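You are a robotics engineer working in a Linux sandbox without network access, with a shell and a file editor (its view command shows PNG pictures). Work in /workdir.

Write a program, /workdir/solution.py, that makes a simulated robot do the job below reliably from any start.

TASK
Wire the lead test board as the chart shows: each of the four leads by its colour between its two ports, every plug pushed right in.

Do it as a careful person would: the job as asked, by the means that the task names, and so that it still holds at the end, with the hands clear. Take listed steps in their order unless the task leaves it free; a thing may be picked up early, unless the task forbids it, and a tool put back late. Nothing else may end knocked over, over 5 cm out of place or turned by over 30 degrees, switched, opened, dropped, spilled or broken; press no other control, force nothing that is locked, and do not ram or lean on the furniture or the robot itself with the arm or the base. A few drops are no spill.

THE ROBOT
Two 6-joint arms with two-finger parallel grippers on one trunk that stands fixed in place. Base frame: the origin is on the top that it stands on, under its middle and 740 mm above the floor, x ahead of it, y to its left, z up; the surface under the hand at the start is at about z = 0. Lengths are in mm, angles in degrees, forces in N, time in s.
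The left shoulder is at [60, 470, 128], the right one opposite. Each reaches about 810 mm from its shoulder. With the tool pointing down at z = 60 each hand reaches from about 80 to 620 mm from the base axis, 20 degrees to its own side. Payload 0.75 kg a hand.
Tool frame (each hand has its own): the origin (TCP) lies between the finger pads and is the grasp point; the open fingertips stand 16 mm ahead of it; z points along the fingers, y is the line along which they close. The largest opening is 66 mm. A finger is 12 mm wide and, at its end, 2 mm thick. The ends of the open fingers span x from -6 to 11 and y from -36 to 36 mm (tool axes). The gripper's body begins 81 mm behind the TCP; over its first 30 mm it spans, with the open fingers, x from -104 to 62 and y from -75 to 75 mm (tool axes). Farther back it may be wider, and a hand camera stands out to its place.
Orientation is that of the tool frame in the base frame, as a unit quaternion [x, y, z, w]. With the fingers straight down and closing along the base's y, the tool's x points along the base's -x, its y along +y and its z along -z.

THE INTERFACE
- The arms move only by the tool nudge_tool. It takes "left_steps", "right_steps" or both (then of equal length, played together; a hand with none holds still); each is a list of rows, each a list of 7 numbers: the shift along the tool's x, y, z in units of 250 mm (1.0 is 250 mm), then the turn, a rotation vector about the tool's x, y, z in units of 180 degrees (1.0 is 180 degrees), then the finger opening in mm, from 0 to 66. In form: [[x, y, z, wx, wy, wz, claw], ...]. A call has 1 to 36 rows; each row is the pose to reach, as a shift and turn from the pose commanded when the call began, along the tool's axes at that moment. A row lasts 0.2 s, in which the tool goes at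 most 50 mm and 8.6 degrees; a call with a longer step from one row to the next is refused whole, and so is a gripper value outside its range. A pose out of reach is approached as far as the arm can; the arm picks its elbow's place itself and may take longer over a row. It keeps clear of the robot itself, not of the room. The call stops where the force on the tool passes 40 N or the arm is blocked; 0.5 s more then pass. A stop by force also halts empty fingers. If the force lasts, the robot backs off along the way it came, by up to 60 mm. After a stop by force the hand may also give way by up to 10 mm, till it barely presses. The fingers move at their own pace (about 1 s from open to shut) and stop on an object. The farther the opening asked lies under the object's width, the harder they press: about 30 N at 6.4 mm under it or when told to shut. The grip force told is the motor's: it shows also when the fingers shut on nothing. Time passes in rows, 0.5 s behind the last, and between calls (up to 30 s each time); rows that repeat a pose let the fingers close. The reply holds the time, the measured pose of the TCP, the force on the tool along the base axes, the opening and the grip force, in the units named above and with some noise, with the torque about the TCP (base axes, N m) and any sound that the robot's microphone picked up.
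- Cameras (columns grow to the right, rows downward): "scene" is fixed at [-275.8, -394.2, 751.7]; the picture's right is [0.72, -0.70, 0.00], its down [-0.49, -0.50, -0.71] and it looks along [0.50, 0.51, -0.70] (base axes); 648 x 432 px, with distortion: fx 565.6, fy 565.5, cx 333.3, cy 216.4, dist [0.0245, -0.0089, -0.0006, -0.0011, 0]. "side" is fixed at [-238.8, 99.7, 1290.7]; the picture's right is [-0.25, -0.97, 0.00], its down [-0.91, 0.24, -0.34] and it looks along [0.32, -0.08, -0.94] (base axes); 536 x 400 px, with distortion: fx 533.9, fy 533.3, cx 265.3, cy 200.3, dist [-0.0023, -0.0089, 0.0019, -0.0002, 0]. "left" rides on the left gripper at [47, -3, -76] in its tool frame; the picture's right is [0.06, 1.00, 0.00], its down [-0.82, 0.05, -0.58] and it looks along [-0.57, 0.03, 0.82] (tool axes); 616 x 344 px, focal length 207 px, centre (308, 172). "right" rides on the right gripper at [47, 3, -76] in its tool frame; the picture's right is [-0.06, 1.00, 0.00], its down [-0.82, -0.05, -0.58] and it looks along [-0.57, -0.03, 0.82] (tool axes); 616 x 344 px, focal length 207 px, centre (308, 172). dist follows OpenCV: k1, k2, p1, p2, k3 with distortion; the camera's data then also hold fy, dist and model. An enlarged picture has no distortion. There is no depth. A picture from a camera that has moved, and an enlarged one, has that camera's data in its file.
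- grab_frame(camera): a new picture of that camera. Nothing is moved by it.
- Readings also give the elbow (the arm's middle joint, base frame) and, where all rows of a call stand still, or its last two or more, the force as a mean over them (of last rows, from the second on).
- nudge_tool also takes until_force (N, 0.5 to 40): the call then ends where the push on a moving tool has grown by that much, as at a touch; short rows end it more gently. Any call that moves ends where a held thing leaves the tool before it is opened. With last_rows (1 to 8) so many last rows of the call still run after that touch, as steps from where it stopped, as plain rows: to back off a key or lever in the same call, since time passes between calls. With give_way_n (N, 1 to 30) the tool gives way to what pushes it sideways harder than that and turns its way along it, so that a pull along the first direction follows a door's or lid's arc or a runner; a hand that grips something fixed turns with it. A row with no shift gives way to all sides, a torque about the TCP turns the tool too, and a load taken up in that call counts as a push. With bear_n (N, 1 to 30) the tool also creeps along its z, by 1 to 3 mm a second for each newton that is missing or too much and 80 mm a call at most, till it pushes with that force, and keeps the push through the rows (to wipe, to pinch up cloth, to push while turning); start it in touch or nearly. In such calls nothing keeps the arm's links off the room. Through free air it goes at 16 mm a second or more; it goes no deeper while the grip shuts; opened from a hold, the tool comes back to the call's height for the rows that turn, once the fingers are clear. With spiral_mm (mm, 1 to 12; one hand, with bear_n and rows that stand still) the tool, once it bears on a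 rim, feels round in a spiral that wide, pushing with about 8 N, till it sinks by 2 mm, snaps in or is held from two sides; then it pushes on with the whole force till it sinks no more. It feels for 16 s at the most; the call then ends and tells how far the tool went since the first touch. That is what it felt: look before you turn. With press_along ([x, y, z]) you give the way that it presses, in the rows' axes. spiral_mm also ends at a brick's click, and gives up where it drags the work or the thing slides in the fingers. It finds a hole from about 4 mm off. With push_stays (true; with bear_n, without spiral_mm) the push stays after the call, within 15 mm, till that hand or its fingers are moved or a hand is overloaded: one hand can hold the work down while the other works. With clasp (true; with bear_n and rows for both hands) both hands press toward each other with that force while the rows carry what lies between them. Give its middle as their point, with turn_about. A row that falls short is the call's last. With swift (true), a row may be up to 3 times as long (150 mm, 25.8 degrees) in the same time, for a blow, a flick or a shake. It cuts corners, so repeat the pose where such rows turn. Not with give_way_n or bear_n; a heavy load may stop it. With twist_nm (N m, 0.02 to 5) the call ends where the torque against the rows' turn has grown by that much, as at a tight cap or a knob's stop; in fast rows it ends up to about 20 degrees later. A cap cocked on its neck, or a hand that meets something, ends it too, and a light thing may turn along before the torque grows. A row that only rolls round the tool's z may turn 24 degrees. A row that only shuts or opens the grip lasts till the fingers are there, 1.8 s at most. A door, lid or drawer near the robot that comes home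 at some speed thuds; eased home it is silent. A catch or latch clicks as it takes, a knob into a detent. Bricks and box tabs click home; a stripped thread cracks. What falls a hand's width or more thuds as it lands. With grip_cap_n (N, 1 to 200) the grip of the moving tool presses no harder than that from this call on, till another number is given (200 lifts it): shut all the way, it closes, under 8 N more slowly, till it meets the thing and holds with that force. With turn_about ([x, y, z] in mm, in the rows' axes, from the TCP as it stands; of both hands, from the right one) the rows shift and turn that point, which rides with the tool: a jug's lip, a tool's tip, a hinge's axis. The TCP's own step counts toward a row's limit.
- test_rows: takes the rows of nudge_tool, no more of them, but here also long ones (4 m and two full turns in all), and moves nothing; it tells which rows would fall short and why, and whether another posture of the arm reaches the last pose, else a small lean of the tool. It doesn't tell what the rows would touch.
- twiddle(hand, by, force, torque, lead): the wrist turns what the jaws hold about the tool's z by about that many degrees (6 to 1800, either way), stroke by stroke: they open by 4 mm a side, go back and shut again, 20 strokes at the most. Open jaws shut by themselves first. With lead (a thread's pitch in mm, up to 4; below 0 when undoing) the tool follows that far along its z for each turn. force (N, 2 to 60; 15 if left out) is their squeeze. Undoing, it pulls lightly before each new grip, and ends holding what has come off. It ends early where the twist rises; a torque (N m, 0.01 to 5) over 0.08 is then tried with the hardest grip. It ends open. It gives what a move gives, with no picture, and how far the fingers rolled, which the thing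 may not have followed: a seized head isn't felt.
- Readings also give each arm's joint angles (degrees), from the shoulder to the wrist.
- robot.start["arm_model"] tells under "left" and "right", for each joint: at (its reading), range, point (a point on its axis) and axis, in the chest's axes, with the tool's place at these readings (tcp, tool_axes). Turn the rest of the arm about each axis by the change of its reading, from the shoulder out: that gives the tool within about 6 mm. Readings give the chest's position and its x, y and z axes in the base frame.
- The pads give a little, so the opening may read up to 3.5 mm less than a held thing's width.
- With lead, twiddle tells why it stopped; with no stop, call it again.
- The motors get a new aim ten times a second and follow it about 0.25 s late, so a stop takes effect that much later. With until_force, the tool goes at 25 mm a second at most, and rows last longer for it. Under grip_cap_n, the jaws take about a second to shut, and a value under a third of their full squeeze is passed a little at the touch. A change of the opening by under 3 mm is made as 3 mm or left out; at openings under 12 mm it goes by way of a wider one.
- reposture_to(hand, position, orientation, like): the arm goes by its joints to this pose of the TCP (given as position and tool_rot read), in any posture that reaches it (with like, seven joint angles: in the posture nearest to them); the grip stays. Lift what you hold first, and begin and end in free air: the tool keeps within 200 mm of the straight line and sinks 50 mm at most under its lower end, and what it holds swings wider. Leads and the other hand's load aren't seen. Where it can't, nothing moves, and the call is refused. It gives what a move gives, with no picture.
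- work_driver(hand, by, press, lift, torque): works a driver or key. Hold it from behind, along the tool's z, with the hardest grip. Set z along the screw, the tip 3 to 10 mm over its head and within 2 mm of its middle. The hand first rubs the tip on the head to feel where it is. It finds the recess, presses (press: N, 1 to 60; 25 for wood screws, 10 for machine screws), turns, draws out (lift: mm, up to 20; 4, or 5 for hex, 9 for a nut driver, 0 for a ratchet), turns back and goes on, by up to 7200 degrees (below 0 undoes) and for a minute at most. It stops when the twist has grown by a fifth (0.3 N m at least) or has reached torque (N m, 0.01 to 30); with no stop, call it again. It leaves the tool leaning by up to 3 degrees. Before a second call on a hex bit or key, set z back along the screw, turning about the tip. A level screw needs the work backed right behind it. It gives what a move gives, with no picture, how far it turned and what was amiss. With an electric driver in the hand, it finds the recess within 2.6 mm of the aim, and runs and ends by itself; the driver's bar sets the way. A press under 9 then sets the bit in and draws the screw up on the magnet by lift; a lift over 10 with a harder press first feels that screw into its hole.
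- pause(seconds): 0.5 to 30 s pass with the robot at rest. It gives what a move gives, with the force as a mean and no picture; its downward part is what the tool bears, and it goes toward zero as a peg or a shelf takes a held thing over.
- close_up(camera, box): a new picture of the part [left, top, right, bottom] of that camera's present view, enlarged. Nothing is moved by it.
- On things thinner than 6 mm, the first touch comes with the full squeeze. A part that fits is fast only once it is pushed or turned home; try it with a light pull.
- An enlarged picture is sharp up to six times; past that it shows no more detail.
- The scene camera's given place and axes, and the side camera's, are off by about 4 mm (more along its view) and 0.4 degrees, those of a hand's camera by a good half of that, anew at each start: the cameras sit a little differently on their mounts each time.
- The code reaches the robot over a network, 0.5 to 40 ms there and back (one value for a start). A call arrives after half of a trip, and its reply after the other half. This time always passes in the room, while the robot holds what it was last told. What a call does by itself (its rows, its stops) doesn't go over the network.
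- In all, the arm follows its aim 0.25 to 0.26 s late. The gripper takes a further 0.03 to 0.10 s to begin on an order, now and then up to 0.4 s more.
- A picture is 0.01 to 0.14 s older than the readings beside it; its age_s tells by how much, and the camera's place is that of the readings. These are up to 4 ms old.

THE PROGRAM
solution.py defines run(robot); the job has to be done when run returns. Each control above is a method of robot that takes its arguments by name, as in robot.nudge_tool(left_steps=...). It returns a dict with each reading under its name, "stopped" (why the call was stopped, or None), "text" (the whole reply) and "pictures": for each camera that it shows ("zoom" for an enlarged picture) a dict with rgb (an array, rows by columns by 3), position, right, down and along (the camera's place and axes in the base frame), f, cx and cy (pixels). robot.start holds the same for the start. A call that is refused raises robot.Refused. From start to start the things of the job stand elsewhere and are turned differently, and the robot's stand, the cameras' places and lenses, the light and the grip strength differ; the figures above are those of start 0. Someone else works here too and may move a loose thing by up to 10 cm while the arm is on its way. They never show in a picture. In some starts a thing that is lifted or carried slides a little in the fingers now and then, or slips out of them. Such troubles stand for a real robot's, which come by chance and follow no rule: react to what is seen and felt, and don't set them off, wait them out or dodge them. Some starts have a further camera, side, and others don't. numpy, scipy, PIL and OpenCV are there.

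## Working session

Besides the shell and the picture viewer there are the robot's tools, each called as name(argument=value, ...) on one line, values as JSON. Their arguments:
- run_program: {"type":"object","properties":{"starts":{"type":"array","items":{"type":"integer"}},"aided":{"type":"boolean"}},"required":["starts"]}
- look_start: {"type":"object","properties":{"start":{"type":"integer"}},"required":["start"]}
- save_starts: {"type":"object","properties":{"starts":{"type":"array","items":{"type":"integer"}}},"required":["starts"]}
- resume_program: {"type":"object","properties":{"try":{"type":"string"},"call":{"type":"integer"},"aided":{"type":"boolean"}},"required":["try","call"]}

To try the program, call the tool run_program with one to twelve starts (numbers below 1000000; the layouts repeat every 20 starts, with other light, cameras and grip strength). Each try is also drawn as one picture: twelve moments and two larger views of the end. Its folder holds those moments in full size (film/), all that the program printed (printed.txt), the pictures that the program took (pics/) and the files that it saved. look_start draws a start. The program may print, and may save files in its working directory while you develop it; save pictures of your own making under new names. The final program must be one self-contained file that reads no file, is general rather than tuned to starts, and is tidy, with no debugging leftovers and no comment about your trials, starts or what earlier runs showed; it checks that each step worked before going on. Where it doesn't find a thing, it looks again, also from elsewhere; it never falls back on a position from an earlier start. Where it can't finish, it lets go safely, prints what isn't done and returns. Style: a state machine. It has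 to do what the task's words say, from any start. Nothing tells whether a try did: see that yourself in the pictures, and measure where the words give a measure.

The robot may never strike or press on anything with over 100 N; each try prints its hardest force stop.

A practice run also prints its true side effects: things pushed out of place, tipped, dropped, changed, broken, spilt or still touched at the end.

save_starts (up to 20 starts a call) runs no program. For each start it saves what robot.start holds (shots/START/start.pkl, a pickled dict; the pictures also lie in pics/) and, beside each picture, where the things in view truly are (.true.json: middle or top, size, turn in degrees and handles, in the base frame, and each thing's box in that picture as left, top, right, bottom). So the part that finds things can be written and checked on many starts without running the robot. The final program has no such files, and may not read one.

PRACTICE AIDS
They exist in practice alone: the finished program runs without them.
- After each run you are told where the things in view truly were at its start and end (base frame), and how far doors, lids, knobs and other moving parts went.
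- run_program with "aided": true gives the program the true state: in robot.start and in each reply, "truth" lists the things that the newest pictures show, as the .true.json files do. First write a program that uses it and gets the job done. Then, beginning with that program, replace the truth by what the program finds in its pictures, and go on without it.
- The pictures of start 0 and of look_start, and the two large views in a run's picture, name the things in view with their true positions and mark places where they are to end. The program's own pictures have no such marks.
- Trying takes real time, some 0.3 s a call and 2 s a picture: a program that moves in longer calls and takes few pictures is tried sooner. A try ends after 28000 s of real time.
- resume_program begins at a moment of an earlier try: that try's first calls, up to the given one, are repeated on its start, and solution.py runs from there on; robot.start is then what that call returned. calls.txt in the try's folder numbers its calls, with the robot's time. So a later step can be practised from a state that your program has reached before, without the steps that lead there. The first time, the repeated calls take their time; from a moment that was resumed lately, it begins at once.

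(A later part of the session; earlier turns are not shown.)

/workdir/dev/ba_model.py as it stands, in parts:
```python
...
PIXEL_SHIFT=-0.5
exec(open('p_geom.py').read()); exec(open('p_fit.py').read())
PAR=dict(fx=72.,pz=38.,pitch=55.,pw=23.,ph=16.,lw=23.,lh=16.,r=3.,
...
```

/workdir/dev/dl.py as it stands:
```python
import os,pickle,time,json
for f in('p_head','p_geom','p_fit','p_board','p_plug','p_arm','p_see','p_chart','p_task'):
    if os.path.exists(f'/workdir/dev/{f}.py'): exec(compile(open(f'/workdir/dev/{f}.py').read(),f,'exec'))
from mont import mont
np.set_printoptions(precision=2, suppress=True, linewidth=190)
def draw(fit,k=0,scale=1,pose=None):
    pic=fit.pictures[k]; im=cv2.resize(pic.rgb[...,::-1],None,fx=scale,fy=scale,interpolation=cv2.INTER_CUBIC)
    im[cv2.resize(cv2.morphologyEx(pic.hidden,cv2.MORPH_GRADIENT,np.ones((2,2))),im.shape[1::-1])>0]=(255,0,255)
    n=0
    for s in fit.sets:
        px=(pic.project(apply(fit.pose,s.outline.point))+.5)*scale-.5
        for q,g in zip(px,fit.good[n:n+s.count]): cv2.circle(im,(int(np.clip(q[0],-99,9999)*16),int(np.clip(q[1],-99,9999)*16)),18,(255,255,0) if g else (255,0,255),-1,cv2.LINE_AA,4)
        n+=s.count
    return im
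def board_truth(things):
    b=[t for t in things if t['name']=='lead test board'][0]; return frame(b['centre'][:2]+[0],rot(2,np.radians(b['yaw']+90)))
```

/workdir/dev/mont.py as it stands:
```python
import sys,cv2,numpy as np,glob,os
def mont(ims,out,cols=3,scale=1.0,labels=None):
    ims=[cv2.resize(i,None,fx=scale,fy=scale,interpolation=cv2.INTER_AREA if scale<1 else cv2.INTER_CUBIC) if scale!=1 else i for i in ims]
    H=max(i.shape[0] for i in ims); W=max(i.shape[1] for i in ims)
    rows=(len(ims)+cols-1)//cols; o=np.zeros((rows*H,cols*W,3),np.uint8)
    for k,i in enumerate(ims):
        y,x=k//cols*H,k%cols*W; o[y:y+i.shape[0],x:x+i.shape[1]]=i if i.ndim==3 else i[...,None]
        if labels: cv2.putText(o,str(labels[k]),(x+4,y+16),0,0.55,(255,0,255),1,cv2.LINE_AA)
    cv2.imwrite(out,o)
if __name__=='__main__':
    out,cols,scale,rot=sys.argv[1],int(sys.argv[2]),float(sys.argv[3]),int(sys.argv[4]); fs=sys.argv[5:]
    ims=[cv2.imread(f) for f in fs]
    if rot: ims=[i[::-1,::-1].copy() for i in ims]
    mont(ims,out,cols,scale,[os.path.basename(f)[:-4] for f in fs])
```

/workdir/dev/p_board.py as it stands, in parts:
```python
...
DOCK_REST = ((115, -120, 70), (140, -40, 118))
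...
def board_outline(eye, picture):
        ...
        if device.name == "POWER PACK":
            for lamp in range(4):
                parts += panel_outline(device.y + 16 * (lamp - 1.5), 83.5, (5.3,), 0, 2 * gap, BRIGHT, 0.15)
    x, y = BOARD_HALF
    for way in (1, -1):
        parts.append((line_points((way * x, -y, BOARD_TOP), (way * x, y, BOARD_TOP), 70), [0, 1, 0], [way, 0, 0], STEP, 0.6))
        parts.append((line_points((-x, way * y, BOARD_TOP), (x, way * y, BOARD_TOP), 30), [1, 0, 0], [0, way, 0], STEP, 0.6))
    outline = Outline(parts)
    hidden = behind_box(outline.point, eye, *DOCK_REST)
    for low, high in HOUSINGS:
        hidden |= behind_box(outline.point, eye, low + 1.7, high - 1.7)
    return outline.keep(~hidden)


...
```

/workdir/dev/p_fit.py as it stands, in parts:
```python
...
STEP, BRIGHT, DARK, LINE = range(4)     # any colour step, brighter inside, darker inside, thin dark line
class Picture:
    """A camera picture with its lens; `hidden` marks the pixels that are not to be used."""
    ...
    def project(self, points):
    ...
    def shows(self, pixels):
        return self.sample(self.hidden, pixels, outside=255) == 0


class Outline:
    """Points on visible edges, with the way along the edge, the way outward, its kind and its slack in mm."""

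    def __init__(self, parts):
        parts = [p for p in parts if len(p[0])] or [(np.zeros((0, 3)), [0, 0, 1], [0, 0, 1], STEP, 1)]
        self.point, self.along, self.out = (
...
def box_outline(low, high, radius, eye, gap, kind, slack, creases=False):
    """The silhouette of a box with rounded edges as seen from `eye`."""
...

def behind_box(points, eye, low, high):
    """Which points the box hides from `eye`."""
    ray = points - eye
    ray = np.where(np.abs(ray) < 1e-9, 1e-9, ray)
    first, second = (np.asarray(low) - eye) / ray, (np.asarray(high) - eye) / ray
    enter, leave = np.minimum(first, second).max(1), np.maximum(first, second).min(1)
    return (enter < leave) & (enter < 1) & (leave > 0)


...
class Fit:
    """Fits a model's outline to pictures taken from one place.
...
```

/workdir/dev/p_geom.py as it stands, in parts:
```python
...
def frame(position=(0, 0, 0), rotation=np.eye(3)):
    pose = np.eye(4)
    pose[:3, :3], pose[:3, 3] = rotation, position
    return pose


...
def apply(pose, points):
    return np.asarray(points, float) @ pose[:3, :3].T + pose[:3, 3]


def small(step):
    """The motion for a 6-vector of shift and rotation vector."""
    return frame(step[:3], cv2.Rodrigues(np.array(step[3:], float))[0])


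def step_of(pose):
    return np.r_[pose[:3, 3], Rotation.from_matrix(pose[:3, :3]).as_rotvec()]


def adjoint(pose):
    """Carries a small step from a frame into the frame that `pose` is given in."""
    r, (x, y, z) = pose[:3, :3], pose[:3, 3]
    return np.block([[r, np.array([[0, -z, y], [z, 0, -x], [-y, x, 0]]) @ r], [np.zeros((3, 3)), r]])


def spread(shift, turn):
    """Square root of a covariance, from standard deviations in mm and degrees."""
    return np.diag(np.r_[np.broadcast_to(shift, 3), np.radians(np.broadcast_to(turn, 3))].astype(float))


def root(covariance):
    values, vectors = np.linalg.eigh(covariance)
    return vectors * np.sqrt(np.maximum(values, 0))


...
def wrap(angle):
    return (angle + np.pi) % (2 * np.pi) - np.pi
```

```bash
cd /workdir/dev; cat > p_plug.py <<'EOF'
# ---------------------------------------------------------------- plugs
# Plug frame: origin where the metal tip leaves the body, x along the tip, z up when it lies flat.

Shape = namedtuple("Shape", "width height body tip tip_width round")
SHAPES = {"wide": Shape(17.0, 10.0, 32.0, 12.0, 12.0, False),
          "narrow": Shape(14.0, 10.0, 28.0, 8.0, 8.4, False),
          "barrel": Shape(12.0, 12.0, 32.0, 10.0, 5.5, True),
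          "jack": Shape(12.0, 12.0, 32.0, 14.0, 3.5, True)}
SLEEVE_LENGTH, SLEEVE_RADII, CORD_RADIUS, EDGE_RADIUS = 12.0, (3.5, 2.4), 1.8, 1.6
COLOURS = ("red", "yellow", "blue", "green")


def chroma(rgb, colour):
    """How far each pixel leans toward one lead colour, in grey levels."""
    r, g, b = (rgb[..., i].astype(np.float32) for i in range(3))
    return {"red": lambda: r - np.maximum(g, b) - np.maximum(g - b, b - g),
            "yellow": lambda: np.minimum(r, 1.25 * g) - b - np.maximum(g - r, 0),
            "blue": lambda: b - np.maximum(r, g) - 0.5 * np.maximum(r - g, 0),
            "green": lambda: g - np.maximum(r, b) - 0.5 * np.maximum(b - r - 30, 0)}[colour]()


def tint(picture, colour):
    """About 1 on the lead's colour, lit or shaded, and 0 elsewhere."""
    return np.maximum(chroma(picture.smooth, colour), 0) * 2.5 / (picture.smooth.max(2) + 90)


def cone_outline(rear, front, radii, eye, gap, slack, rims=(False, False)):
    """The silhouette of a cone along x; `rims` asks for the arcs at its rear and front."""
    bearing, distance = math.atan2(eye[2], eye[1]), math.hypot(eye[1], eye[2])
    slope = (radii[1] - radii[0]) / (front - rear)
    graze = math.acos(np.clip((radii[0] + slope * (eye[0] - rear)) / distance, -1, 1))
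    parts = []
    for angle in (bearing + graze, bearing - graze):
        out = np.array([0, math.cos(angle), math.sin(angle)])
        start, end = np.array([rear, 0, 0]) + radii[0] * out, np.array([front, 0, 0]) + radii[1] * out
        parts.append((line_points(start, end, max(2, round((front - rear) / gap))), end - start, out, STEP, slack))
    for wanted, x, radius, way in zip(rims, (rear, front), radii, (-1, 1)):
        if wanted:
            faces_eye = way * (eye[0] - x) > 0
            angle = bearing + faces_eye * np.pi + np.linspace(-1.15, 1.15, max(3, round(2.6 * radius / gap)))
            out = np.c_[0 * angle, np.cos(angle), np.sin(angle)]
            parts.append((np.array([x, 0, 0]) + radius * out, np.cross([1, 0, 0], out), out + [3 * way, 0, 0], STEP, slack))
    return parts


def plug_outline(shape):
    """The model function for the coloured parts of a plug: its body and its sleeve."""
    low = np.array([-shape.body, -shape.width / 2, -shape.height / 2])
    high = np.array([0, shape.width / 2, shape.height / 2])

    def model(eye, picture):
        gap = max(0.6, 3.5 * np.linalg.norm(eye) / picture.focal[0])
        if shape.round:
            radius = shape.width / 2 - 0.1
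            body = Outline(cone_outline(ROUND_REAR - shape.body, 0, (radius, radius), eye, gap, 0.1, (True, True)))
        else:
            body = Outline(box_outline(low, high, EDGE_RADIUS, eye, gap, STEP, 0.1))
        sleeve = Outline(cone_outline(-shape.body - SLEEVE_LENGTH, -shape.body, SLEEVE_RADII[::-1], eye, gap, 0.15))
        body.keep(~sight_meets_box(body.point, eye, (-shape.body - 40, -3.5, -3.5), (-shape.body, 3.5, 3.5)))
        sleeve.keep(~sight_meets_box(sleeve.point, eye, low - 0.5, high + 0.5))
        return body.join(sleeve)
    return model


ROUND_REAR = 0.8


EOF
python3 - <<'EOF'
s=open('p_fit.py').read()
s=s.replace('''def behind_box(points, eye, low, high):
    """Which points the box hides from `eye`."""
''','''def sight_meets_box(points, eye, low, high, upto=np.inf):
    """Whether the sight line through each point meets the box; with upto=1, before it gets to the point."""
''').replace("(enter < 1) & (leave > 0)","(enter < upto) & (leave > 0)")
s=s.replace('''        return self


def line_points''','''        return self

    def join(self, other):
        self.__dict__ = {name: np.concatenate([value, other.__dict__[name]]) for name, value in self.__dict__.items()}
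        return self


def line_points''')
open('p_fit.py','w').write(s)
s=open('p_board.py').read()
s=s.replace("behind_box(outline.point, eye, *DOCK_REST)","sight_meets_box(outline.point, eye, *DOCK_REST, upto=1)").replace("behind_box(outline.point, eye, low + 1.7, high - 1.7)","sight_meets_box(outline.point, eye, low + 1.7, high - 1.7, upto=1)")
open('p_board.py','w').write(s)
EOF
cat > p_arm.py <<'EOF'
# ---------------------------------------------------------------- one arm with its camera
# Hand frame: the tool frame as the camera sees the fingers.

JOINT_AXES = (2, 1, 1, 0, 1, 0)
LAST_LINK_TO_TOOL = np.array([[0, 0, 1.0], [0, 1, 0], [-1, 0, 0]])
DOWN = np.diag([-1.0, 1, -1])
FINGER_END, FINGER_NEAR, FINGER_FAR = 16.0, 8.2, -1.8       # corners of a fingertip in the hand frame
FULL_OPENING = 66.0
POSE_NOISE = spread(0.25, 0.08) ** 2


def finger_corners(opening, side):
    """Up the far edge, the tip's far and near corner, its outer corner, up the outer edge, and the knuckle."""
    corners = np.array([[-14.4, 3.45, -20], [FINGER_FAR, 0, FINGER_END], [FINGER_NEAR, 0, FINGER_END],
                        [FINGER_NEAR, 1.7, FINGER_END], [12.4, 11.0, -5], [12.9, 12.2, -7.5]])
    return (corners + [0, opening / 2, 0]) * [1, side, 1]


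def finger_outline(opening):
    parts = []
    for side in (1, -1):
        far_up, far, near, outer, outer_up, _ = finger_corners(opening, side)
        parts += [(line_points(near, far, 10)[1:-1], far - near, [0, -side, 0], DARK, 0.05),
                  (line_points(far, far_up, 17)[1:], far_up - far, [0, -side, 0], DARK, 0.05),
                  (line_points(outer, outer_up, 17)[1:], outer_up - outer, [0.8, 0, 0.6], DARK, 0.05)]
    return Outline(parts)


def hand_rotation(yaw, tilt):
    """Fingers down, leaning by `tilt` toward the heading `yaw`; the camera looks the same way."""
    return rot(2, yaw) @ rot(1, -tilt) @ DOWN


class Arm:
    """Knows where its camera truly is on the board, and moves frames that ride with that camera.

    The readings are corrected by a model (joint offsets, their drift with posture, the camera's
    mount, the board's place) that is refitted to every picture of the board. The commands lead the
    aim by the sag and the friction band of each joint.
    """

    def __init__(self, rig, side, board):
        self.rig, self.side, self.board = rig, side, board
        start = rig.robot.start
        points = np.array(start["arm_model"][side]["point"])
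        self.shoulder = points[1] + start["chest position"]
        upper, fore, hand = np.linalg.norm(np.diff([*points[[1, 3, 5]], start["arm_model"][side]["tcp"]], axis=0), axis=1)
        self.links = (0, upper, fore, 0, 0, hand)
        tool = self.read_pose(start)
        self.mount = inv(tool) @ Picture(start["pictures"][side]).pose
        self.hand = inv(self.mount)                     # the hand in the camera's frame
        self.joints = self.solve(tool)
        self.home = self.solve(frame((board[0, 3] - 40, 100 if side == "left" else -100, 50), hand_rotation(0, 0.3)))
        self.slack = np.zeros(6)                        # where each command lies in its friction band, -1 to 1
        self.command = self.joints + self.lead(self.joints, self.slack)
        self.opening = self.width = start[f"{side}_gripper_width"]
        self.prior = np.r_[np.radians([2.0] * 6 + [0.35] * 36), np.diag(spread(2.2, 0.3)), np.diag(spread((7, 7, 2), (0.25, 0.25, 0.7)))]
        self.error, self.doubt, self.sightings = np.zeros(54), np.diag(self.prior ** 2), []

    # -- kinematics

    def read_pose(self, reply):
        return frame(reply[f"{self.side}_position"], Rotation.from_quat(reply[f"{self.side}_tool_rot"]).as_matrix())

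    def chain(self, joints):
        """The tool's pose and each joint's twist, in the base frame."""
        rotation, position, points, axes = np.eye(3), self.shoulder, [], []
        for angle, axis, length in zip(joints, JOINT_AXES, self.links):
            points.append(position)
            axes.append(rotation[:, axis])
            rotation = rotation @ rot(axis, angle)
            position = position + rotation[:, 0] * length
        return frame(position, rotation @ LAST_LINK_TO_TOOL), np.c_[np.cross(points, axes), axes].T

    def solve(self, tool):
        _, upper, fore, _, _, hand = self.links
        wrist = tool[:3, 3] - hand * tool[:3, 2] - self.shoulder
        elbow = math.acos(np.clip((wrist @ wrist - upper ** 2 - fore ** 2) / (2 * upper * fore), -1, 1))
        waist = math.atan2(wrist[1], wrist[0])
        shoulder = -math.atan2(wrist[2], math.hypot(*wrist[:2])) - math.atan2(fore * math.sin(elbow), upper + fore * math.cos(elbow))
        rest = (rot(2, waist) @ rot(1, shoulder + elbow)).T @ tool[:3, :3] @ LAST_LINK_TO_TOOL.T
        return np.array([waist, shoulder, elbow, math.atan2(rest[1, 0], -rest[2, 0]),
                         math.acos(np.clip(rest[0, 0], -1, 1)), math.atan2(rest[0, 1], rest[0, 2])])

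    @staticmethod
    def margin(joints):
        """Degrees to the nearest end of the joint ranges that the arm works well in."""
        _, shoulder, elbow, roll, bend, spin = np.degrees(joints)
        return min(-11 - shoulder, elbow - 16, 155 - elbow, 110 - abs(roll), bend - 18, 123 - bend, 168 - abs(spin))

    # -- where the camera truly is

    def offsets(self, joints):
        return self.error[:6] + self.error[6:42].reshape(6, 6) @ (joints - self.home)

    def camera(self, joints=None, with_gain=False):
        """The camera in the board frame; `with_gain` adds how the model's errors move it."""
        joints = self.joints if joints is None else joints
        tool, twists = self.chain(joints + self.offsets(joints))
        in_base = tool @ self.mount @ small(self.error[42:48])
        pose = inv(self.board @ small(self.error[48:])) @ in_base
        if not with_gain:
            return pose
        twists = adjoint(inv(in_base)) @ twists
        return pose, np.c_[twists, np.kron(twists, joints - self.home), np.eye(6), -adjoint(inv(pose))]

    def joints_for(self, pose, part):
        """The readings at which `part` (given in the camera's frame) has this pose on the board."""
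        in_base = self.board @ small(self.error[48:]) @ pose @ inv(part)
        true = self.solve(in_base @ inv(self.mount @ small(self.error[42:48])))
        return true - self.offsets(true - self.offsets(true))

    def where(self, part):
        return self.camera() @ part

    def camera_spread(self):
        gain = self.camera(with_gain=True)[1]
        return root(2 * gain @ self.doubt @ gain.T + 4 * POSE_NOISE)

    def learn(self, fit):
        """Refits the error model to all sightings of the board, this one included."""
        information = fit.information @ np.linalg.inv(np.eye(6) + POSE_NOISE @ fit.information)
        self.sightings.append([self.joints, fit.pose, information, 1.0])
        for _ in range(2):
            normal, pull = np.diag(self.prior ** -2), -self.error / self.prior ** 2
            for sighting in self.sightings:
                joints, seen, information, trust = sighting
                pose, gain = self.camera(joints, with_gain=True)
                miss = -step_of(seen @ pose)
                normal, pull = normal + trust * gain.T @ information @ gain, pull + trust * gain.T @ information @ miss
                if len(self.sightings) > 4:
                    sighting[3] = 1 / (1 + miss @ information @ miss / 25)
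            self.doubt = np.linalg.inv(normal)
            self.error = self.error + self.doubt @ pull

    # -- pictures

    def picture(self, around=None, zoom=1.0, mask_fingers=True):
        """A picture of the hand's camera; with `zoom`, enlarged round a point given in the camera's frame."""
        if zoom == 1:
            data = self.rig.robot.grab_frame(camera=self.side)["pictures"][self.side]
        else:
            lens = self.rig.robot.start["pictures"][self.side]
            size = np.array(lens["rgb"].shape[1::-1])
            half = size / zoom / 2
            middle = np.clip(around[:2] / max(around[2], 1) * lens["f"] + [lens["cx"], lens["cy"]], half, size - half)
            data = self.rig.robot.close_up(camera=self.side, box=np.r_[middle - half, middle + half].tolist())["pictures"]["zoom"]
        picture = Picture(data)
        if mask_fingers:
            self.mask_fingers(picture)
        return picture

    def mask_fingers(self, picture):
        for side in (1, -1):
            far_up, far, near, outer, _, knuckle = finger_corners(self.width, side)
            root_end, aside = far + 2.1 * (far_up - far), np.array([0, 150 * side, 0])
            pixels = picture.project(apply(self.hand, [root_end, far, near, outer, knuckle, knuckle + aside, root_end + aside]))
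            cv2.fillPoly(picture.hidden, [np.rint(pixels).astype(np.int32)], 255)

    def see_board(self, pictures, least=25):
        """Fits the board to the pictures and learns from it; None if the board isn't made out."""
        fit = Fit(pictures, board_outline, inv(self.camera()), self.camera_spread())
        if fit.matched < least or fit.support < 0.5 or fit.surprise > 6:
            return None
        self.learn(fit)
        return fit

    def see_fingers(self):
        """Measures where the open fingers stand in the camera's frame."""
        picture = self.picture(apply(self.hand, [3, 0, 8]), 3.0, mask_fingers=False)
        fit = Fit([picture], lambda *_: finger_outline(self.width), self.hand, adjoint(self.hand) @ spread(2.5, 0.05))
        if fit.support < 0.75:
            return False
        self.hand = fit.pose
        return True

    # -- motion

    def lead(self, joints, slack):
        """How far the command must lie ahead of each joint, for gravity and for friction."""
        tool, twists = self.chain(joints)
        lever = -(twists[2] + np.cross(twists[3:].T, tool[:3, 3])[:, 2]) / 500
        fore = self.links[2] * math.cos(joints[1] + joints[2]) / 500
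        shoulder, elbow = (lever[1] + fore + self.links[1] * math.cos(joints[1]) / 500) / 2, (lever[2] + fore) / 2
        sag = [0, 0.17 - 1.57 * shoulder, 0.4 - 1.36 * elbow, -1.08 * lever[3], 0.08 - 0.92 * lever[4], 0]
        band = [0.16, 0.3 + 0.83 * shoulder, 0.42, 0.13, 0.19, 0.17]
        return np.radians(sag + slack * np.array(band))

    def note(self, reply, command=None, touching=False):
        """Takes in a reading. In free air the command is reckoned anew from where the joints stand."""
        joints, command = self.solve(self.read_pose(reply)), self.command if command is None else command
        band = self.lead(joints, 1) - self.lead(joints, 0)
        moved, slack = joints - self.joints, (command - joints - self.lead(joints, 0)) / band
        slid = (np.abs(moved) > np.radians(0.12)) & (moved * slack > 0) & (np.abs(command - self.command) > 1e-6)
        self.slack = np.where(slid, np.sign(moved), np.clip(slack, -1, 1))
        self.joints, self.width = joints, reply[f"{self.side}_gripper_width"]
        self.command = command if touching else joints + self.lead(joints, self.slack)

    def course(self, goals, part, pace):
        """Joint readings along straight lines through the goals; headings turn the way that the wrist allows."""
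        here, path = self.where(part), [self.joints]
        base = self.board[:3, :3]
        for goal in goals:
            turns = []
            for pose in (here, goal):
                hand = base @ pose[:3, :3] @ part[:3, :3].T @ self.hand[:3, :3]
                outward = apply(self.board, pose[:3, 3]) - self.shoulder
                bearing = math.atan2(outward[1], outward[0])
                turns.append(bearing + wrap(math.atan2(-hand[0, 1], hand[1, 1]) - bearing))
            turn = turns[1] - turns[0]
            rest = step_of(frame(rotation=here[:3, :3].T @ rot(2, -turn) @ goal[:3, :3]))
            shift = goal[:3, 3] - here[:3, 3]
            count = math.ceil(max(np.linalg.norm(shift), 230 * (abs(turn) + np.linalg.norm(rest)), 0.01) / pace)
            for share in np.arange(1, count + 1) / count:
                rotation = rot(2, share * turn) @ here[:3, :3] @ small(share * rest)[:3, :3]
                path.append(self.joints_for(frame(here[:3, 3] + share * shift, rotation), part))
            here = goal
        return np.array(path)

    def follow(self, path, opening=None, hold=1, touching=False, **options):
        """Runs along joint readings, of which the first is the present one."""
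        commands, slack = [], self.slack
        for index in range(1, len(path)):
            way = path[min(index + 1, len(path) - 1)] - path[max(index - 3, 0)]
            slack = np.where(np.abs(way) > np.radians(0.05), np.sign(way), slack)
            commands.append(path[index] + self.lead(path[index], slack))
        return self.send(commands + commands[-1:] * hold, opening, touching, **options)

    def send(self, commands, opening=None, touching=False, **options):
        """Sends joint commands as rows of tool steps; gives the reason if the robot stopped the move."""
        self.opening = self.opening if opening is None else opening
        steps, last = [], self.command
        for command in commands:
            step = step_of(inv(self.chain(last)[0]) @ self.chain(command)[0])
            count = math.ceil(max(np.linalg.norm(step[:3]) / 44, np.degrees(np.linalg.norm(step[3:])) / 7.8, 1e-3))
            steps += [last + (command - last) * share for share in np.arange(1, count + 1) / count]
            last = command
        for first in range(0, len(steps), 36):
            chunk, origin = steps[first:first + 36], inv(self.chain(self.command)[0])
            rows = [[*(step_of(origin @ self.chain(step)[0]) / ([250] * 3 + [np.pi] * 3)).tolist(), float(self.opening)]
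                    for step in chunk]
            reply = self.rig.robot.nudge_tool(**{f"{self.side}_steps": rows}, **options)
            self.rig.note(reply, self, chunk[-1], touching)
            if reply["stopped"]:
                self.slack = np.zeros(6)
                self.command = self.joints + self.lead(self.joints, self.slack)
                return reply["stopped"]
        return None

    def move(self, goals, part, pace=22.0, **options):
        return self.follow(self.course(goals, part, pace), **options)

    def settle(self, goal, part, within=0.5, tries=5):
        """Corrects the pose in small steps until `part` is at the goal; gives the distance left."""
        for attempt in range(tries + 1):
            miss = step_of(inv(goal) @ self.where(part))
            if attempt == tries or (np.linalg.norm(miss[:3]) < within and np.linalg.norm(miss[3:]) < np.radians(0.8)):
                return np.linalg.norm(miss[:3])
            self.move([goal], part, pace=4.0)

    def grip(self, opening, rows=3, **options):
        return self.send([self.command] * rows, opening, touching=True, **options)


class Rig:
    """The robot with its two arms."""

    def __init__(self, robot, board):
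        self.robot, self.reply = robot, robot.start
        self.arms = [Arm(self, side, board) for side in ("left", "right")]

    def note(self, reply, mover=None, command=None, touching=False):
        self.reply = reply
        for arm in self.arms:
            arm.note(reply, *((command, touching) if arm is mover else (None, True)))

    def rest(self, seconds=0.5):
        self.note(self.robot.pause(seconds=seconds))


EOF
cat > dbg.py <<'EOF'
import pickle as _pk, time as _tm
np.set_printoptions(precision=2, suppress=True, linewidth=200)
_LOG=open('log.txt','w'); _REC=[]; _N=[0]
def L(*a):
    print(f'[{_N[0]}]',*[(f'{x:.2f}' if isinstance(x,float) else x) for x in a],file=_LOG,flush=True)
def sd(T):
    s=step_of(T); return f'{s[:3]} {np.degrees(s[3:])}'
class Spy:
    def __init__(s,robot): s._r=robot; s.start=robot.start; s.Refused=robot.Refused; s.truth=robot.start.get('truth')
    def __getattr__(s,name):
        def f(**k):
            r=getattr(s._r,name)(**k); _N[0]+=1
            if r.get('truth'): s.truth=r['truth']
            extra=[l for l in r['text'].split('\n') if not l.startswith(('left_','right_','chest','head','time','left j','right j')) and name not in('close_up','grab_frame')]
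            if extra or r.get('stopped'): L('  robot:',r.get('stopped'),extra)
            return r
        return f
def draw(fit,k=0):
    pic=fit.pictures[k]; im=pic.rgb[...,::-1].copy(); im[cv2.morphologyEx(pic.hidden,cv2.MORPH_GRADIENT,np.ones((2,2)))>0]=(128,0,128); return overlay(im,fit,k)
def overlay(im,fit,k=0):
    n=0; pic=fit.pictures[k]
    for s in getattr(fit,'sets',[]):
        for q,g in zip(pic.project(apply(fit.pose,s.outline.point)),fit.good[n:n+s.count]): cv2.circle(im,(int(np.clip(q[0],-99,9999)*16),int(np.clip(q[1],-99,9999)*16)),18,(255,255,0) if g else (255,0,255),-1,cv2.LINE_AA,4)
        n+=s.count
    return im
def show(name,im): cv2.imwrite(f'd{_N[0]:04d}_{name}.jpg',im,[1,90])
def keep(name,**k): _pk.dump(k,open(f'k{_N[0]:04d}_{name}.pkl','wb'))
def board_truth(things):
    b=[t for t in things if t['name']=='lead test board'][0]; return frame(b['centre'][:2]+[0],rot(2,np.radians(b['yaw']+90)))
EOF
cat > plug1.py <<'EOF'
from dl import *
V,p=pickle.load(open('V2.pkl','rb')); W,_=pickle.load(open('V3.pkl','rb'))
st,log,rec=pickle.load(open('../runs/004_start19/log.pkl','rb'))
class R: start=st
rig=Rig(R,board_truth(st['truth'])); A=dict(zip(('left','right'),rig.arms))
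class F: pass
for v,w in zip(V,W):
    if v['run']=='004_start19' and w['sup']>.65 and w['n']>60:
        a=A[v['h']]; a.joints=a.solve(a.read_pose(v['read'])); f=F(); f.pose=w['T']; f.information=w['info']; a.learn(f)
ims=[];lab=[]
for v in V:
    if v['run']=='004_start19' and v['tag'][0]=='plug':
        a=A[v['h']]; a.joints=a.solve(a.read_pose(v['read'])); C=a.camera(); pic=v['pics'][1]; _,xx,sg=v['tag']
        if sg<0 and xx in(-34,-130): continue
        z=14 if (xx,sg) in((-86,1),(10,-1)) else 13
        Y,X=np.meshgrid(sg*np.arange(110,35,-.125),np.arange(xx+14,xx-14,-.125)); uv=pic.project(apply(inv(C),np.stack([X,Y,0*X+z],-1))).astype(np.float32)
        im=cv2.remap(pic.rgb[...,::-1].copy(),uv[...,0],uv[...,1],cv2.INTER_CUBIC)
        for k in range(0,75,5): cv2.line(im,(k*8,210-10*(k%10==0)),(k*8,224),(0,0,0))
        ims.append(im); lab.append(v['tag'][1:])
mont(ims,'../v/a.png',2,1,lab)
pickle.dump([(v['tag'],v['pics'][1],A[v['h']].camera(A[v['h']].solve(A[v['h']].read_pose(v['read'])))) for v in V if v['run']=='004_start19' and v['tag'][0]=='plug'],open('PL.pkl','wb'))
EOF
python3 plug1.py
```

```text
(no output)
```

View /workdir/v/a.png

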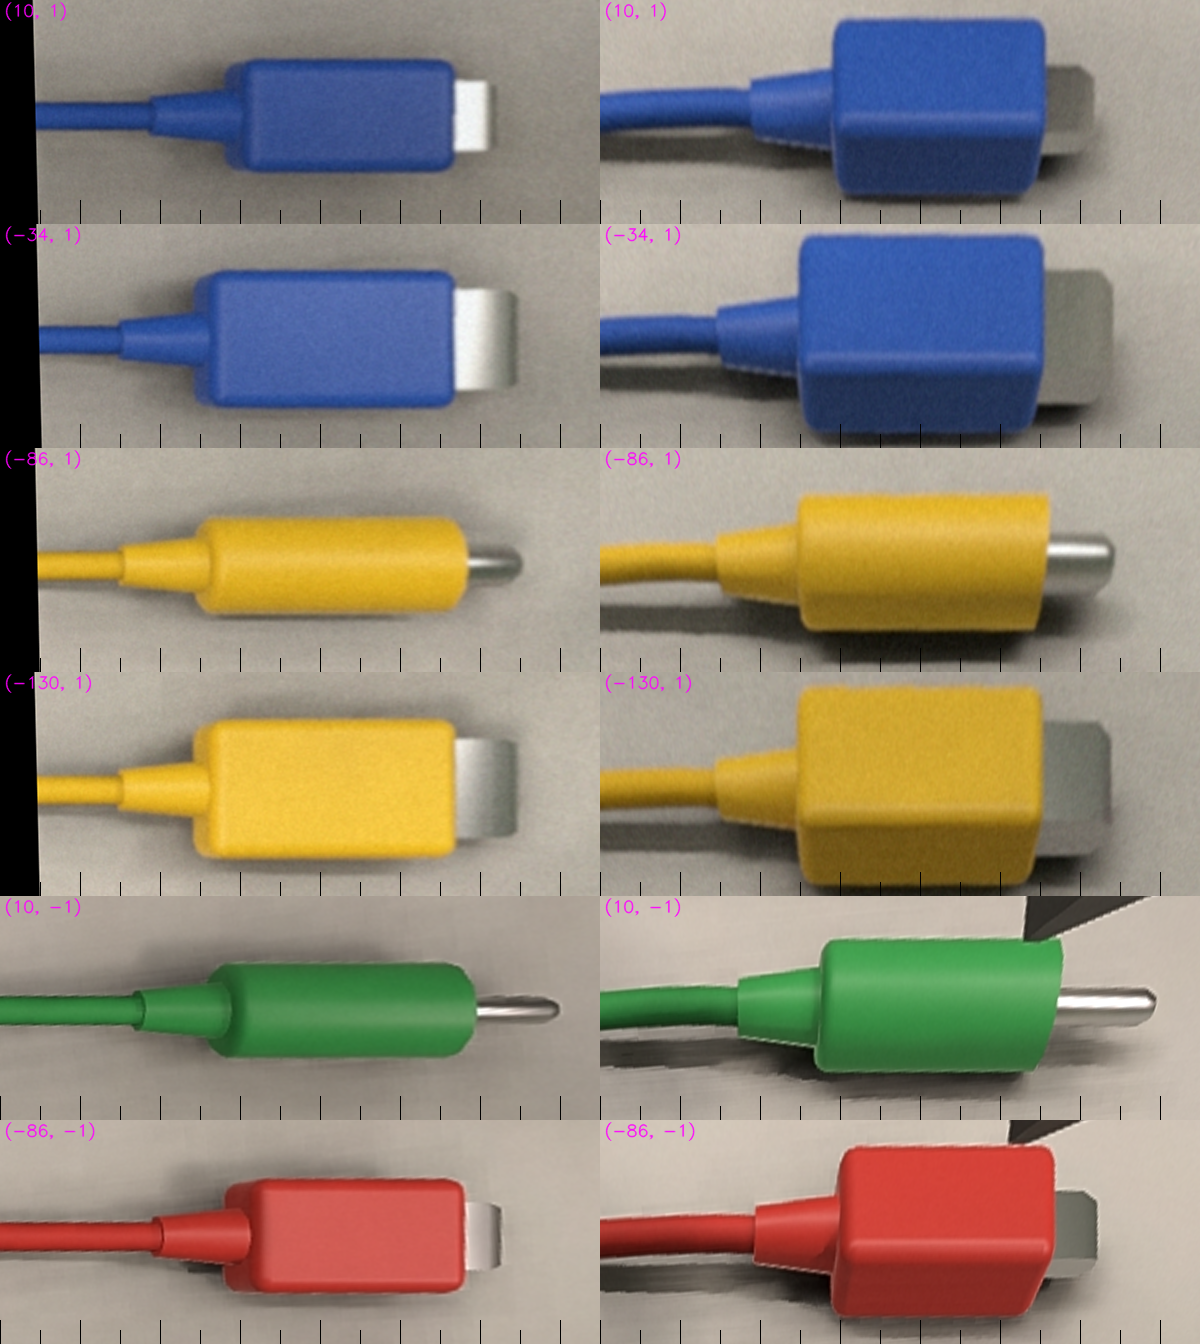

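```bash
cd /workdir/dev; ls; wc -l p_*.py dbg.py dl.py; cat p_head.py p_geom.py p_fit.py
```

```text
PL.pkl
V.pkl
V2.pkl
V3.pkl
a2.py
a3.py
ba1.py
ba2.py
ba3.py
ba_model.py
cal1.py
cal2.py
dbg.py
dl.py
e1.py
e2.py
e3.py
e4.py
e5.py
explib.py
fing1.py
kin.py
lag1.py
lag2.py
lag3.py
lag4.py
lag5.py
lag6.py
mont.py
p_arm.py
p_board.py
p_fit.py
p_geom.py
p_head.py
p_plug.py
plug1.py
rect0.py
t_board.py
  280 p_arm.py
   82 p_board.py
  224 p_fit.py
   61 p_geom.py
   11 p_head.py
   67 p_plug.py
   29 dbg.py
   16 dl.py
  770 total
"""Wires the lead test board as its chart shows."""
import math
from collections import namedtuple

import cv2
import numpy as np
from scipy.spatial.transform import Rotation

PIXEL_SHIFT = -0.5      # pixel centres lie at half numbers in the cameras' data


# ---------------------------------------------------------------- rigid motions

def rot(axis, angle):
    """Rotation matrix about coordinate axis 0, 1 or 2 (radians)."""
    c, s = math.cos(angle), math.sin(angle)
    return np.array([[[1, 0, 0], [0, c, -s], [0, s, c]],
                     [[c, 0, s], [0, 1, 0], [-s, 0, c]],
                     [[c, -s, 0], [s, c, 0], [0, 0, 1]]][axis], float)


def frame(position=(0, 0, 0), rotation=np.eye(3)):
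    pose = np.eye(4)
    pose[:3, :3], pose[:3, 3] = rotation, position
    return pose


def inv(pose):
    return frame(-pose[:3, :3].T @ pose[:3, 3], pose[:3, :3].T)


def apply(pose, points):
    return np.asarray(points, float) @ pose[:3, :3].T + pose[:3, 3]


def small(step):
    """The motion for a 6-vector of shift and rotation vector."""
    return frame(step[:3], cv2.Rodrigues(np.array(step[3:], float))[0])


def step_of(pose):
    return np.r_[pose[:3, 3], Rotation.from_matrix(pose[:3, :3]).as_rotvec()]


def adjoint(pose):
    """Carries a small step from a frame into the frame that `pose` is given in."""
    r, (x, y, z) = pose[:3, :3], pose[:3, 3]
    return np.block([[r, np.array([[0, -z, y], [z, 0, -x], [-y, x, 0]]) @ r], [np.zeros((3, 3)), r]])


def spread(shift, turn):
    """Square root of a covariance, from standard deviations in mm and degrees."""
    return np.diag(np.r_[np.broadcast_to(shift, 3), np.radians(np.broadcast_to(turn, 3))].astype(float))


def root(covariance):
    values, vectors = np.linalg.eigh(covariance)
    return vectors * np.sqrt(np.maximum(values, 0))


def unit(vectors):
    return vectors / np.maximum(np.linalg.norm(vectors, axis=-1, keepdims=True), 1e-9)


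def heading(pose):
    return math.atan2(pose[1, 0], pose[0, 0])


def wrap(angle):
    return (angle + np.pi) % (2 * np.pi) - np.pi


# ---------------------------------------------------------------- pictures and outline fitting

STEP, BRIGHT, DARK, LINE = range(4)     # any colour step, brighter inside, darker inside, thin dark line


class Picture:
    """A camera picture with its lens; `hidden` marks the pixels that are not to be used."""

    def __init__(self, data):
        self.rgb = np.asarray(data["rgb"])
        self.height, self.width = self.rgb.shape[:2]
        self.focal = np.array([data["f"], data.get("fy") or data["f"]], float)
        self.centre = np.array([data["cx"], data["cy"]], float) + PIXEL_SHIFT
        self.dist = data.get("dist")
        axes = np.column_stack([data["right"], data["down"], data["along"]])
        self.pose = frame(data["position"], Rotation.from_matrix(axes).as_matrix())
        self.hidden = np.zeros((self.height, self.width), np.uint8)
        self.smooth = cv2.GaussianBlur(self.rgb.astype(np.float32), (0, 0), 0.7)
        self.log = np.log(self.smooth + 25)

    def project(self, points):
        flat = points[..., :2] / np.maximum(points[..., 2:], 1e-3)
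        if self.dist is not None:
            k1, k2, p1, p2 = self.dist[:4]
            x, y = np.clip(flat[..., 0], -1.2, 1.2), np.clip(flat[..., 1], -1.2, 1.2)
            rr = x * x + y * y
            flat = flat + np.stack([x * rr * (k1 + k2 * rr) + 2 * p1 * x * y + p2 * (rr + 2 * x * x),
                                    y * rr * (k1 + k2 * rr) + 2 * p2 * x * y + p1 * (rr + 2 * y * y)], -1)
        return flat * self.focal + self.centre

    def sample(self, image, pixels, outside=0):
        pixels = np.clip(pixels, -1e4, 1e4).astype(np.float32)
        return cv2.remap(image, pixels[..., 0], pixels[..., 1], cv2.INTER_LINEAR,
                         borderMode=cv2.BORDER_CONSTANT, borderValue=outside)

    def shows(self, pixels):
        return self.sample(self.hidden, pixels, outside=255) == 0


class Outline:
    """Points on visible edges, with the way along the edge, the way outward, its kind and its slack in mm."""

    def __init__(self, parts):
        parts = [p for p in parts if len(p[0])] or [(np.zeros((0, 3)), [0, 0, 1], [0, 0, 1], STEP, 1)]
        self.point, self.along, self.out = (
            np.vstack([np.broadcast_to(p[i], p[0].shape) for p in parts]).astype(float) for i in range(3))
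        self.kind, self.slack = (np.concatenate([np.full(len(p[0]), p[i]) for p in parts]) for i in (3, 4))

    def keep(self, mask):
        self.__dict__ = {name: value[mask] for name, value in self.__dict__.items()}
        return self

    def join(self, other):
        self.__dict__ = {name: np.concatenate([value, other.__dict__[name]]) for name, value in self.__dict__.items()}
        return self


def line_points(start, end, count):
    share = (np.arange(count)[:, None] + 0.5) / count
    return np.asarray(start, float) * (1 - share) + np.asarray(end, float) * share


def box_outline(low, high, radius, eye, gap, kind, slack, creases=False):
    """The silhouette of a box with rounded edges as seen from `eye`."""
    low, high, axes = np.asarray(low) + radius, np.asarray(high) - radius, np.eye(3)
    parts = []
    for a, (b, c) in enumerate(((1, 2), (0, 2), (0, 1))):
        for side_b, side_c in ((-1, -1), (-1, 1), (1, -1), (1, 1)):
            start = low.copy()
            start[b], start[c] = (high if side_b > 0 else low)[b], (high if side_c > 0 else low)[c]
            toward = (eye - start) * (1 - axes[a])
            facing = int(side_b * toward[b] > radius) + int(side_c * toward[c] > radius)
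            corner = unit(side_b * axes[b] + side_c * axes[c])
            length = high[a] - low[a]
            points = line_points(start, start + length * axes[a], max(2, round(length / gap)))
            if facing == 1:
                out = unit(np.cross(axes[a], toward))
                out *= np.sign(out @ corner)
                parts.append((points + radius * out, axes[a], out, kind, slack))
            elif facing == 2 and creases:
                parts.append((points + radius * corner, axes[a], np.cross(axes[a], toward), STEP, 3 * slack))
    return parts


def sight_meets_box(points, eye, low, high, upto=np.inf):
    """Whether the sight line through each point meets the box; with upto=1, before it gets to the point."""
    ray = points - eye
    ray = np.where(np.abs(ray) < 1e-9, 1e-9, ray)
    first, second = (np.asarray(low) - eye) / ray, (np.asarray(high) - eye) / ray
    enter, leave = np.minimum(first, second).max(1), np.maximum(first, second).min(1)
    return (enter < leave) & (enter < upto) & (leave > 0)


class Profiles:
    """Edge strength across each outline point, and how a step of the pose shifts the point (in pixels)."""

    def __init__(self, picture, pose, outline, basis, sigmas, tint):
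        seen = apply(pose, outline.point)
        pixel = picture.project(seen)
        usable = (seen[:, 2] > 15) & (picture.shows(pixel[None])[0] if len(seen) else False)
        self.count = int(np.sum(usable))
        if not self.count:
            return
        self.outline, seen, pixel = outline.keep(usable), seen[usable], pixel[usable]
        along = unit(picture.project(seen + 0.1 * outline.along @ pose[:3, :3].T) - pixel)
        out = picture.project(seen + 0.1 * unit(outline.out) @ pose[:3, :3].T) - pixel
        normal = along[:, ::-1] * [1, -1]
        normal *= np.where((normal * out).sum(1, keepdims=True) < 0, -1, 1)
        scale = picture.focal[0] / seen[:, 2:]
        push = scale * np.c_[normal, -(normal * seen[:, :2]).sum(1) / seen[:, 2]]
        self.pixel, self.normal, self.jacobian = pixel, normal, np.c_[push, np.cross(seen, push)]
        self.sigma = np.hypot(0.35, outline.slack * scale[:, 0])
        doubt = np.linalg.norm(self.jacobian @ basis, axis=1)
        self.reach = int(np.clip(sigmas * np.percentile(doubt, 80) + 4, 5, 160))
        grid = pixel[:, None] + np.arange(-self.reach, self.reach + 1)[:, None] * normal[:, None]
        image = picture.log if tint is None else tint
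        values = sum(picture.sample(image, grid + k * along[:, None]) for k in (-1.2, 0, 1.2)) / 3
        self.strength = self.edge_strength(values, outline.kind[:, None], scale)
        clear = picture.shows(grid).astype(np.uint8)
        self.strength *= cv2.erode(clear, np.ones((1, 7), np.uint8), borderValue=0)

    @staticmethod
    def edge_strength(values, kind, scale):
        fall = np.roll(values, 1, 1) - np.roll(values, -1, 1)
        if values.ndim == 2:
            return np.maximum(fall, 0).astype(np.float32)
        grey, width = values.mean(2), int(np.clip(0.5 * np.median(scale), 2, 4))
        line = np.minimum(np.roll(grey, width, 1), np.roll(grey, -width, 1)) - grey
        strength = np.select([kind == STEP, kind == BRIGHT, kind == DARK],
                             [np.sqrt((fall ** 2).mean(2) + 3 * fall.var(2)), fall.mean(2), -fall.mean(2)], 1.5 * line)
        return np.maximum(strength, 0).astype(np.float32)

    def evidence(self, shifts, blur):
        """Summed edge evidence for each column of pixel shifts."""
        level = self.strength ** 2 / (self.strength ** 2 + 0.09 ** 2)
        level = cv2.dilate(level, np.ones((1, 2 * int(blur) + 1), np.uint8))
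        level = cv2.GaussianBlur(level, (2 * int(2 * blur) + 3, 1), blur)
        level -= level.mean(1, keepdims=True) * 0.7
        level[:, [0, -1]] = 0
        index = np.clip(np.rint(shifts).astype(int) + self.reach, 0, 2 * self.reach)
        return np.take_along_axis(level, index, 1).sum(0)

    def peaks(self, expected, slack):
        """The likeliest edge near each expected shift: its place and its strength."""
        s, rows = self.strength, np.arange(self.count)
        before, after = np.roll(s, 1, 1), np.roll(s, -1, 1)
        distance = np.arange(-self.reach, self.reach + 1) - expected[:, None]
        merit = s * ((s >= before) & (s > after)) * np.exp(-0.5 * (distance / (slack + self.sigma[:, None])) ** 2)
        best = merit.argmax(1)
        left, top, right = before[rows, best], s[rows, best], after[rows, best]
        place = best - self.reach + 0.5 * (left - right) / np.minimum(left - 2 * top + right, -1e-6)
        return place, np.where(merit[rows, best] > 0.004, top, 0)


class Fit:
    """Fits a model's outline to pictures taken from one place.

    `pose` (model in camera) is the guess, and the columns of `basis` are one standard deviation
    of its error as steps in the camera's frame. `model(eye, picture)` gives the outline.
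    """

    def __init__(self, pictures, model, pose, basis, tints=None):
        self.pictures, self.model, self.guess, self.basis = pictures, model, pose, basis
        self.tints = tints or [None] * len(pictures)
        self.pose, self.state, self.doubt = pose, np.zeros(basis.shape[1]), np.eye(basis.shape[1])
        self.support, self.matched, self.information = 0.0, 0, np.zeros((6, 6))
        random = np.random.default_rng(0)
        for narrowing in (1.0, 0.35):
            self.search(random, narrowing)
        for slack in (2.5, 1.2, 0.8):
            self.refine(slack)
        self.covariance = basis @ self.doubt @ basis.T
        self.surprise = float(np.linalg.norm(self.state))

    def measure(self, basis):
        eye = inv(self.pose)[:3, 3]
        found = (Profiles(picture, self.pose, self.model(eye, picture), basis, 3, tint)
                 for picture, tint in zip(self.pictures, self.tints))
        return [profiles for profiles in found if profiles.count]

    def move_to(self, state):
        self.state, self.pose = state, small(self.basis @ state) @ self.guess

    def search(self, random, narrowing):
        """Annealed random search for the pose whose outline meets most edges."""
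        sets = self.measure(self.basis * narrowing)
        if not sets:
            return
        gains = [s.jacobian @ self.basis for s in sets]
        size = len(self.state)
        cloud = 1.3 * narrowing * random.standard_normal((2500, size))
        cloud[0] = 0
        weight = 0.003 * sum(s.count for s in sets)
        for stage in range(6):
            shifts = [gain @ cloud.T for gain in gains]
            blurs = [max(0.8, 0.07 * 0.6 ** stage * s.reach) for s in sets]
            score = sum(s.evidence(shift, blur) for s, shift, blur in zip(sets, shifts, blurs))
            best = cloud[np.argsort(weight * ((cloud + self.state) ** 2).sum(1) - score)[:40]]
            jitter = np.linalg.cholesky(0.3 * np.cov(best.T) + (0.1 * narrowing * 0.6 ** stage) ** 2 * np.eye(size))
            parents = best[(40 * random.random(900) ** 2).astype(int)]
            cloud = np.vstack([best, parents + random.standard_normal((900, size)) @ jitter.T])
        self.move_to(self.state + best[0])

    def refine(self, slack):
        """Robust least squares on the nearest edges."""
        self.sets = self.measure(self.basis * 0.02)
        if not self.sets:
            self.support, self.matched = 0.0, 0
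            return
        jacobian, sigma = np.vstack([s.jacobian for s in self.sets]), np.concatenate([s.sigma for s in self.sets])
        gain, change = jacobian @ self.basis, np.zeros(len(self.state))
        for _ in range(5):
            place, strength = np.hstack([s.peaks(s.jacobian @ self.basis @ change, slack) for s in self.sets])
            miss = (place - gain @ change) / (sigma + 0.4 * slack)
            trust = strength ** 2 / (strength ** 2 + 0.05 ** 2) / (1 + 0.5 * miss ** 2) ** 2
            weight = 0.25 * trust / sigma ** 2
            self.doubt = np.linalg.inv((gain.T * weight) @ gain + np.eye(len(change)))
            change = self.doubt @ (gain.T @ (weight * place) - self.state)
        self.information, self.good = (jacobian.T * weight) @ jacobian, trust > 0.25
        self.residual, self.weight = place - gain @ change, weight
        self.matched, self.support = int(self.good.sum()), float(self.good.mean())
        self.move_to(self.state + change)
```

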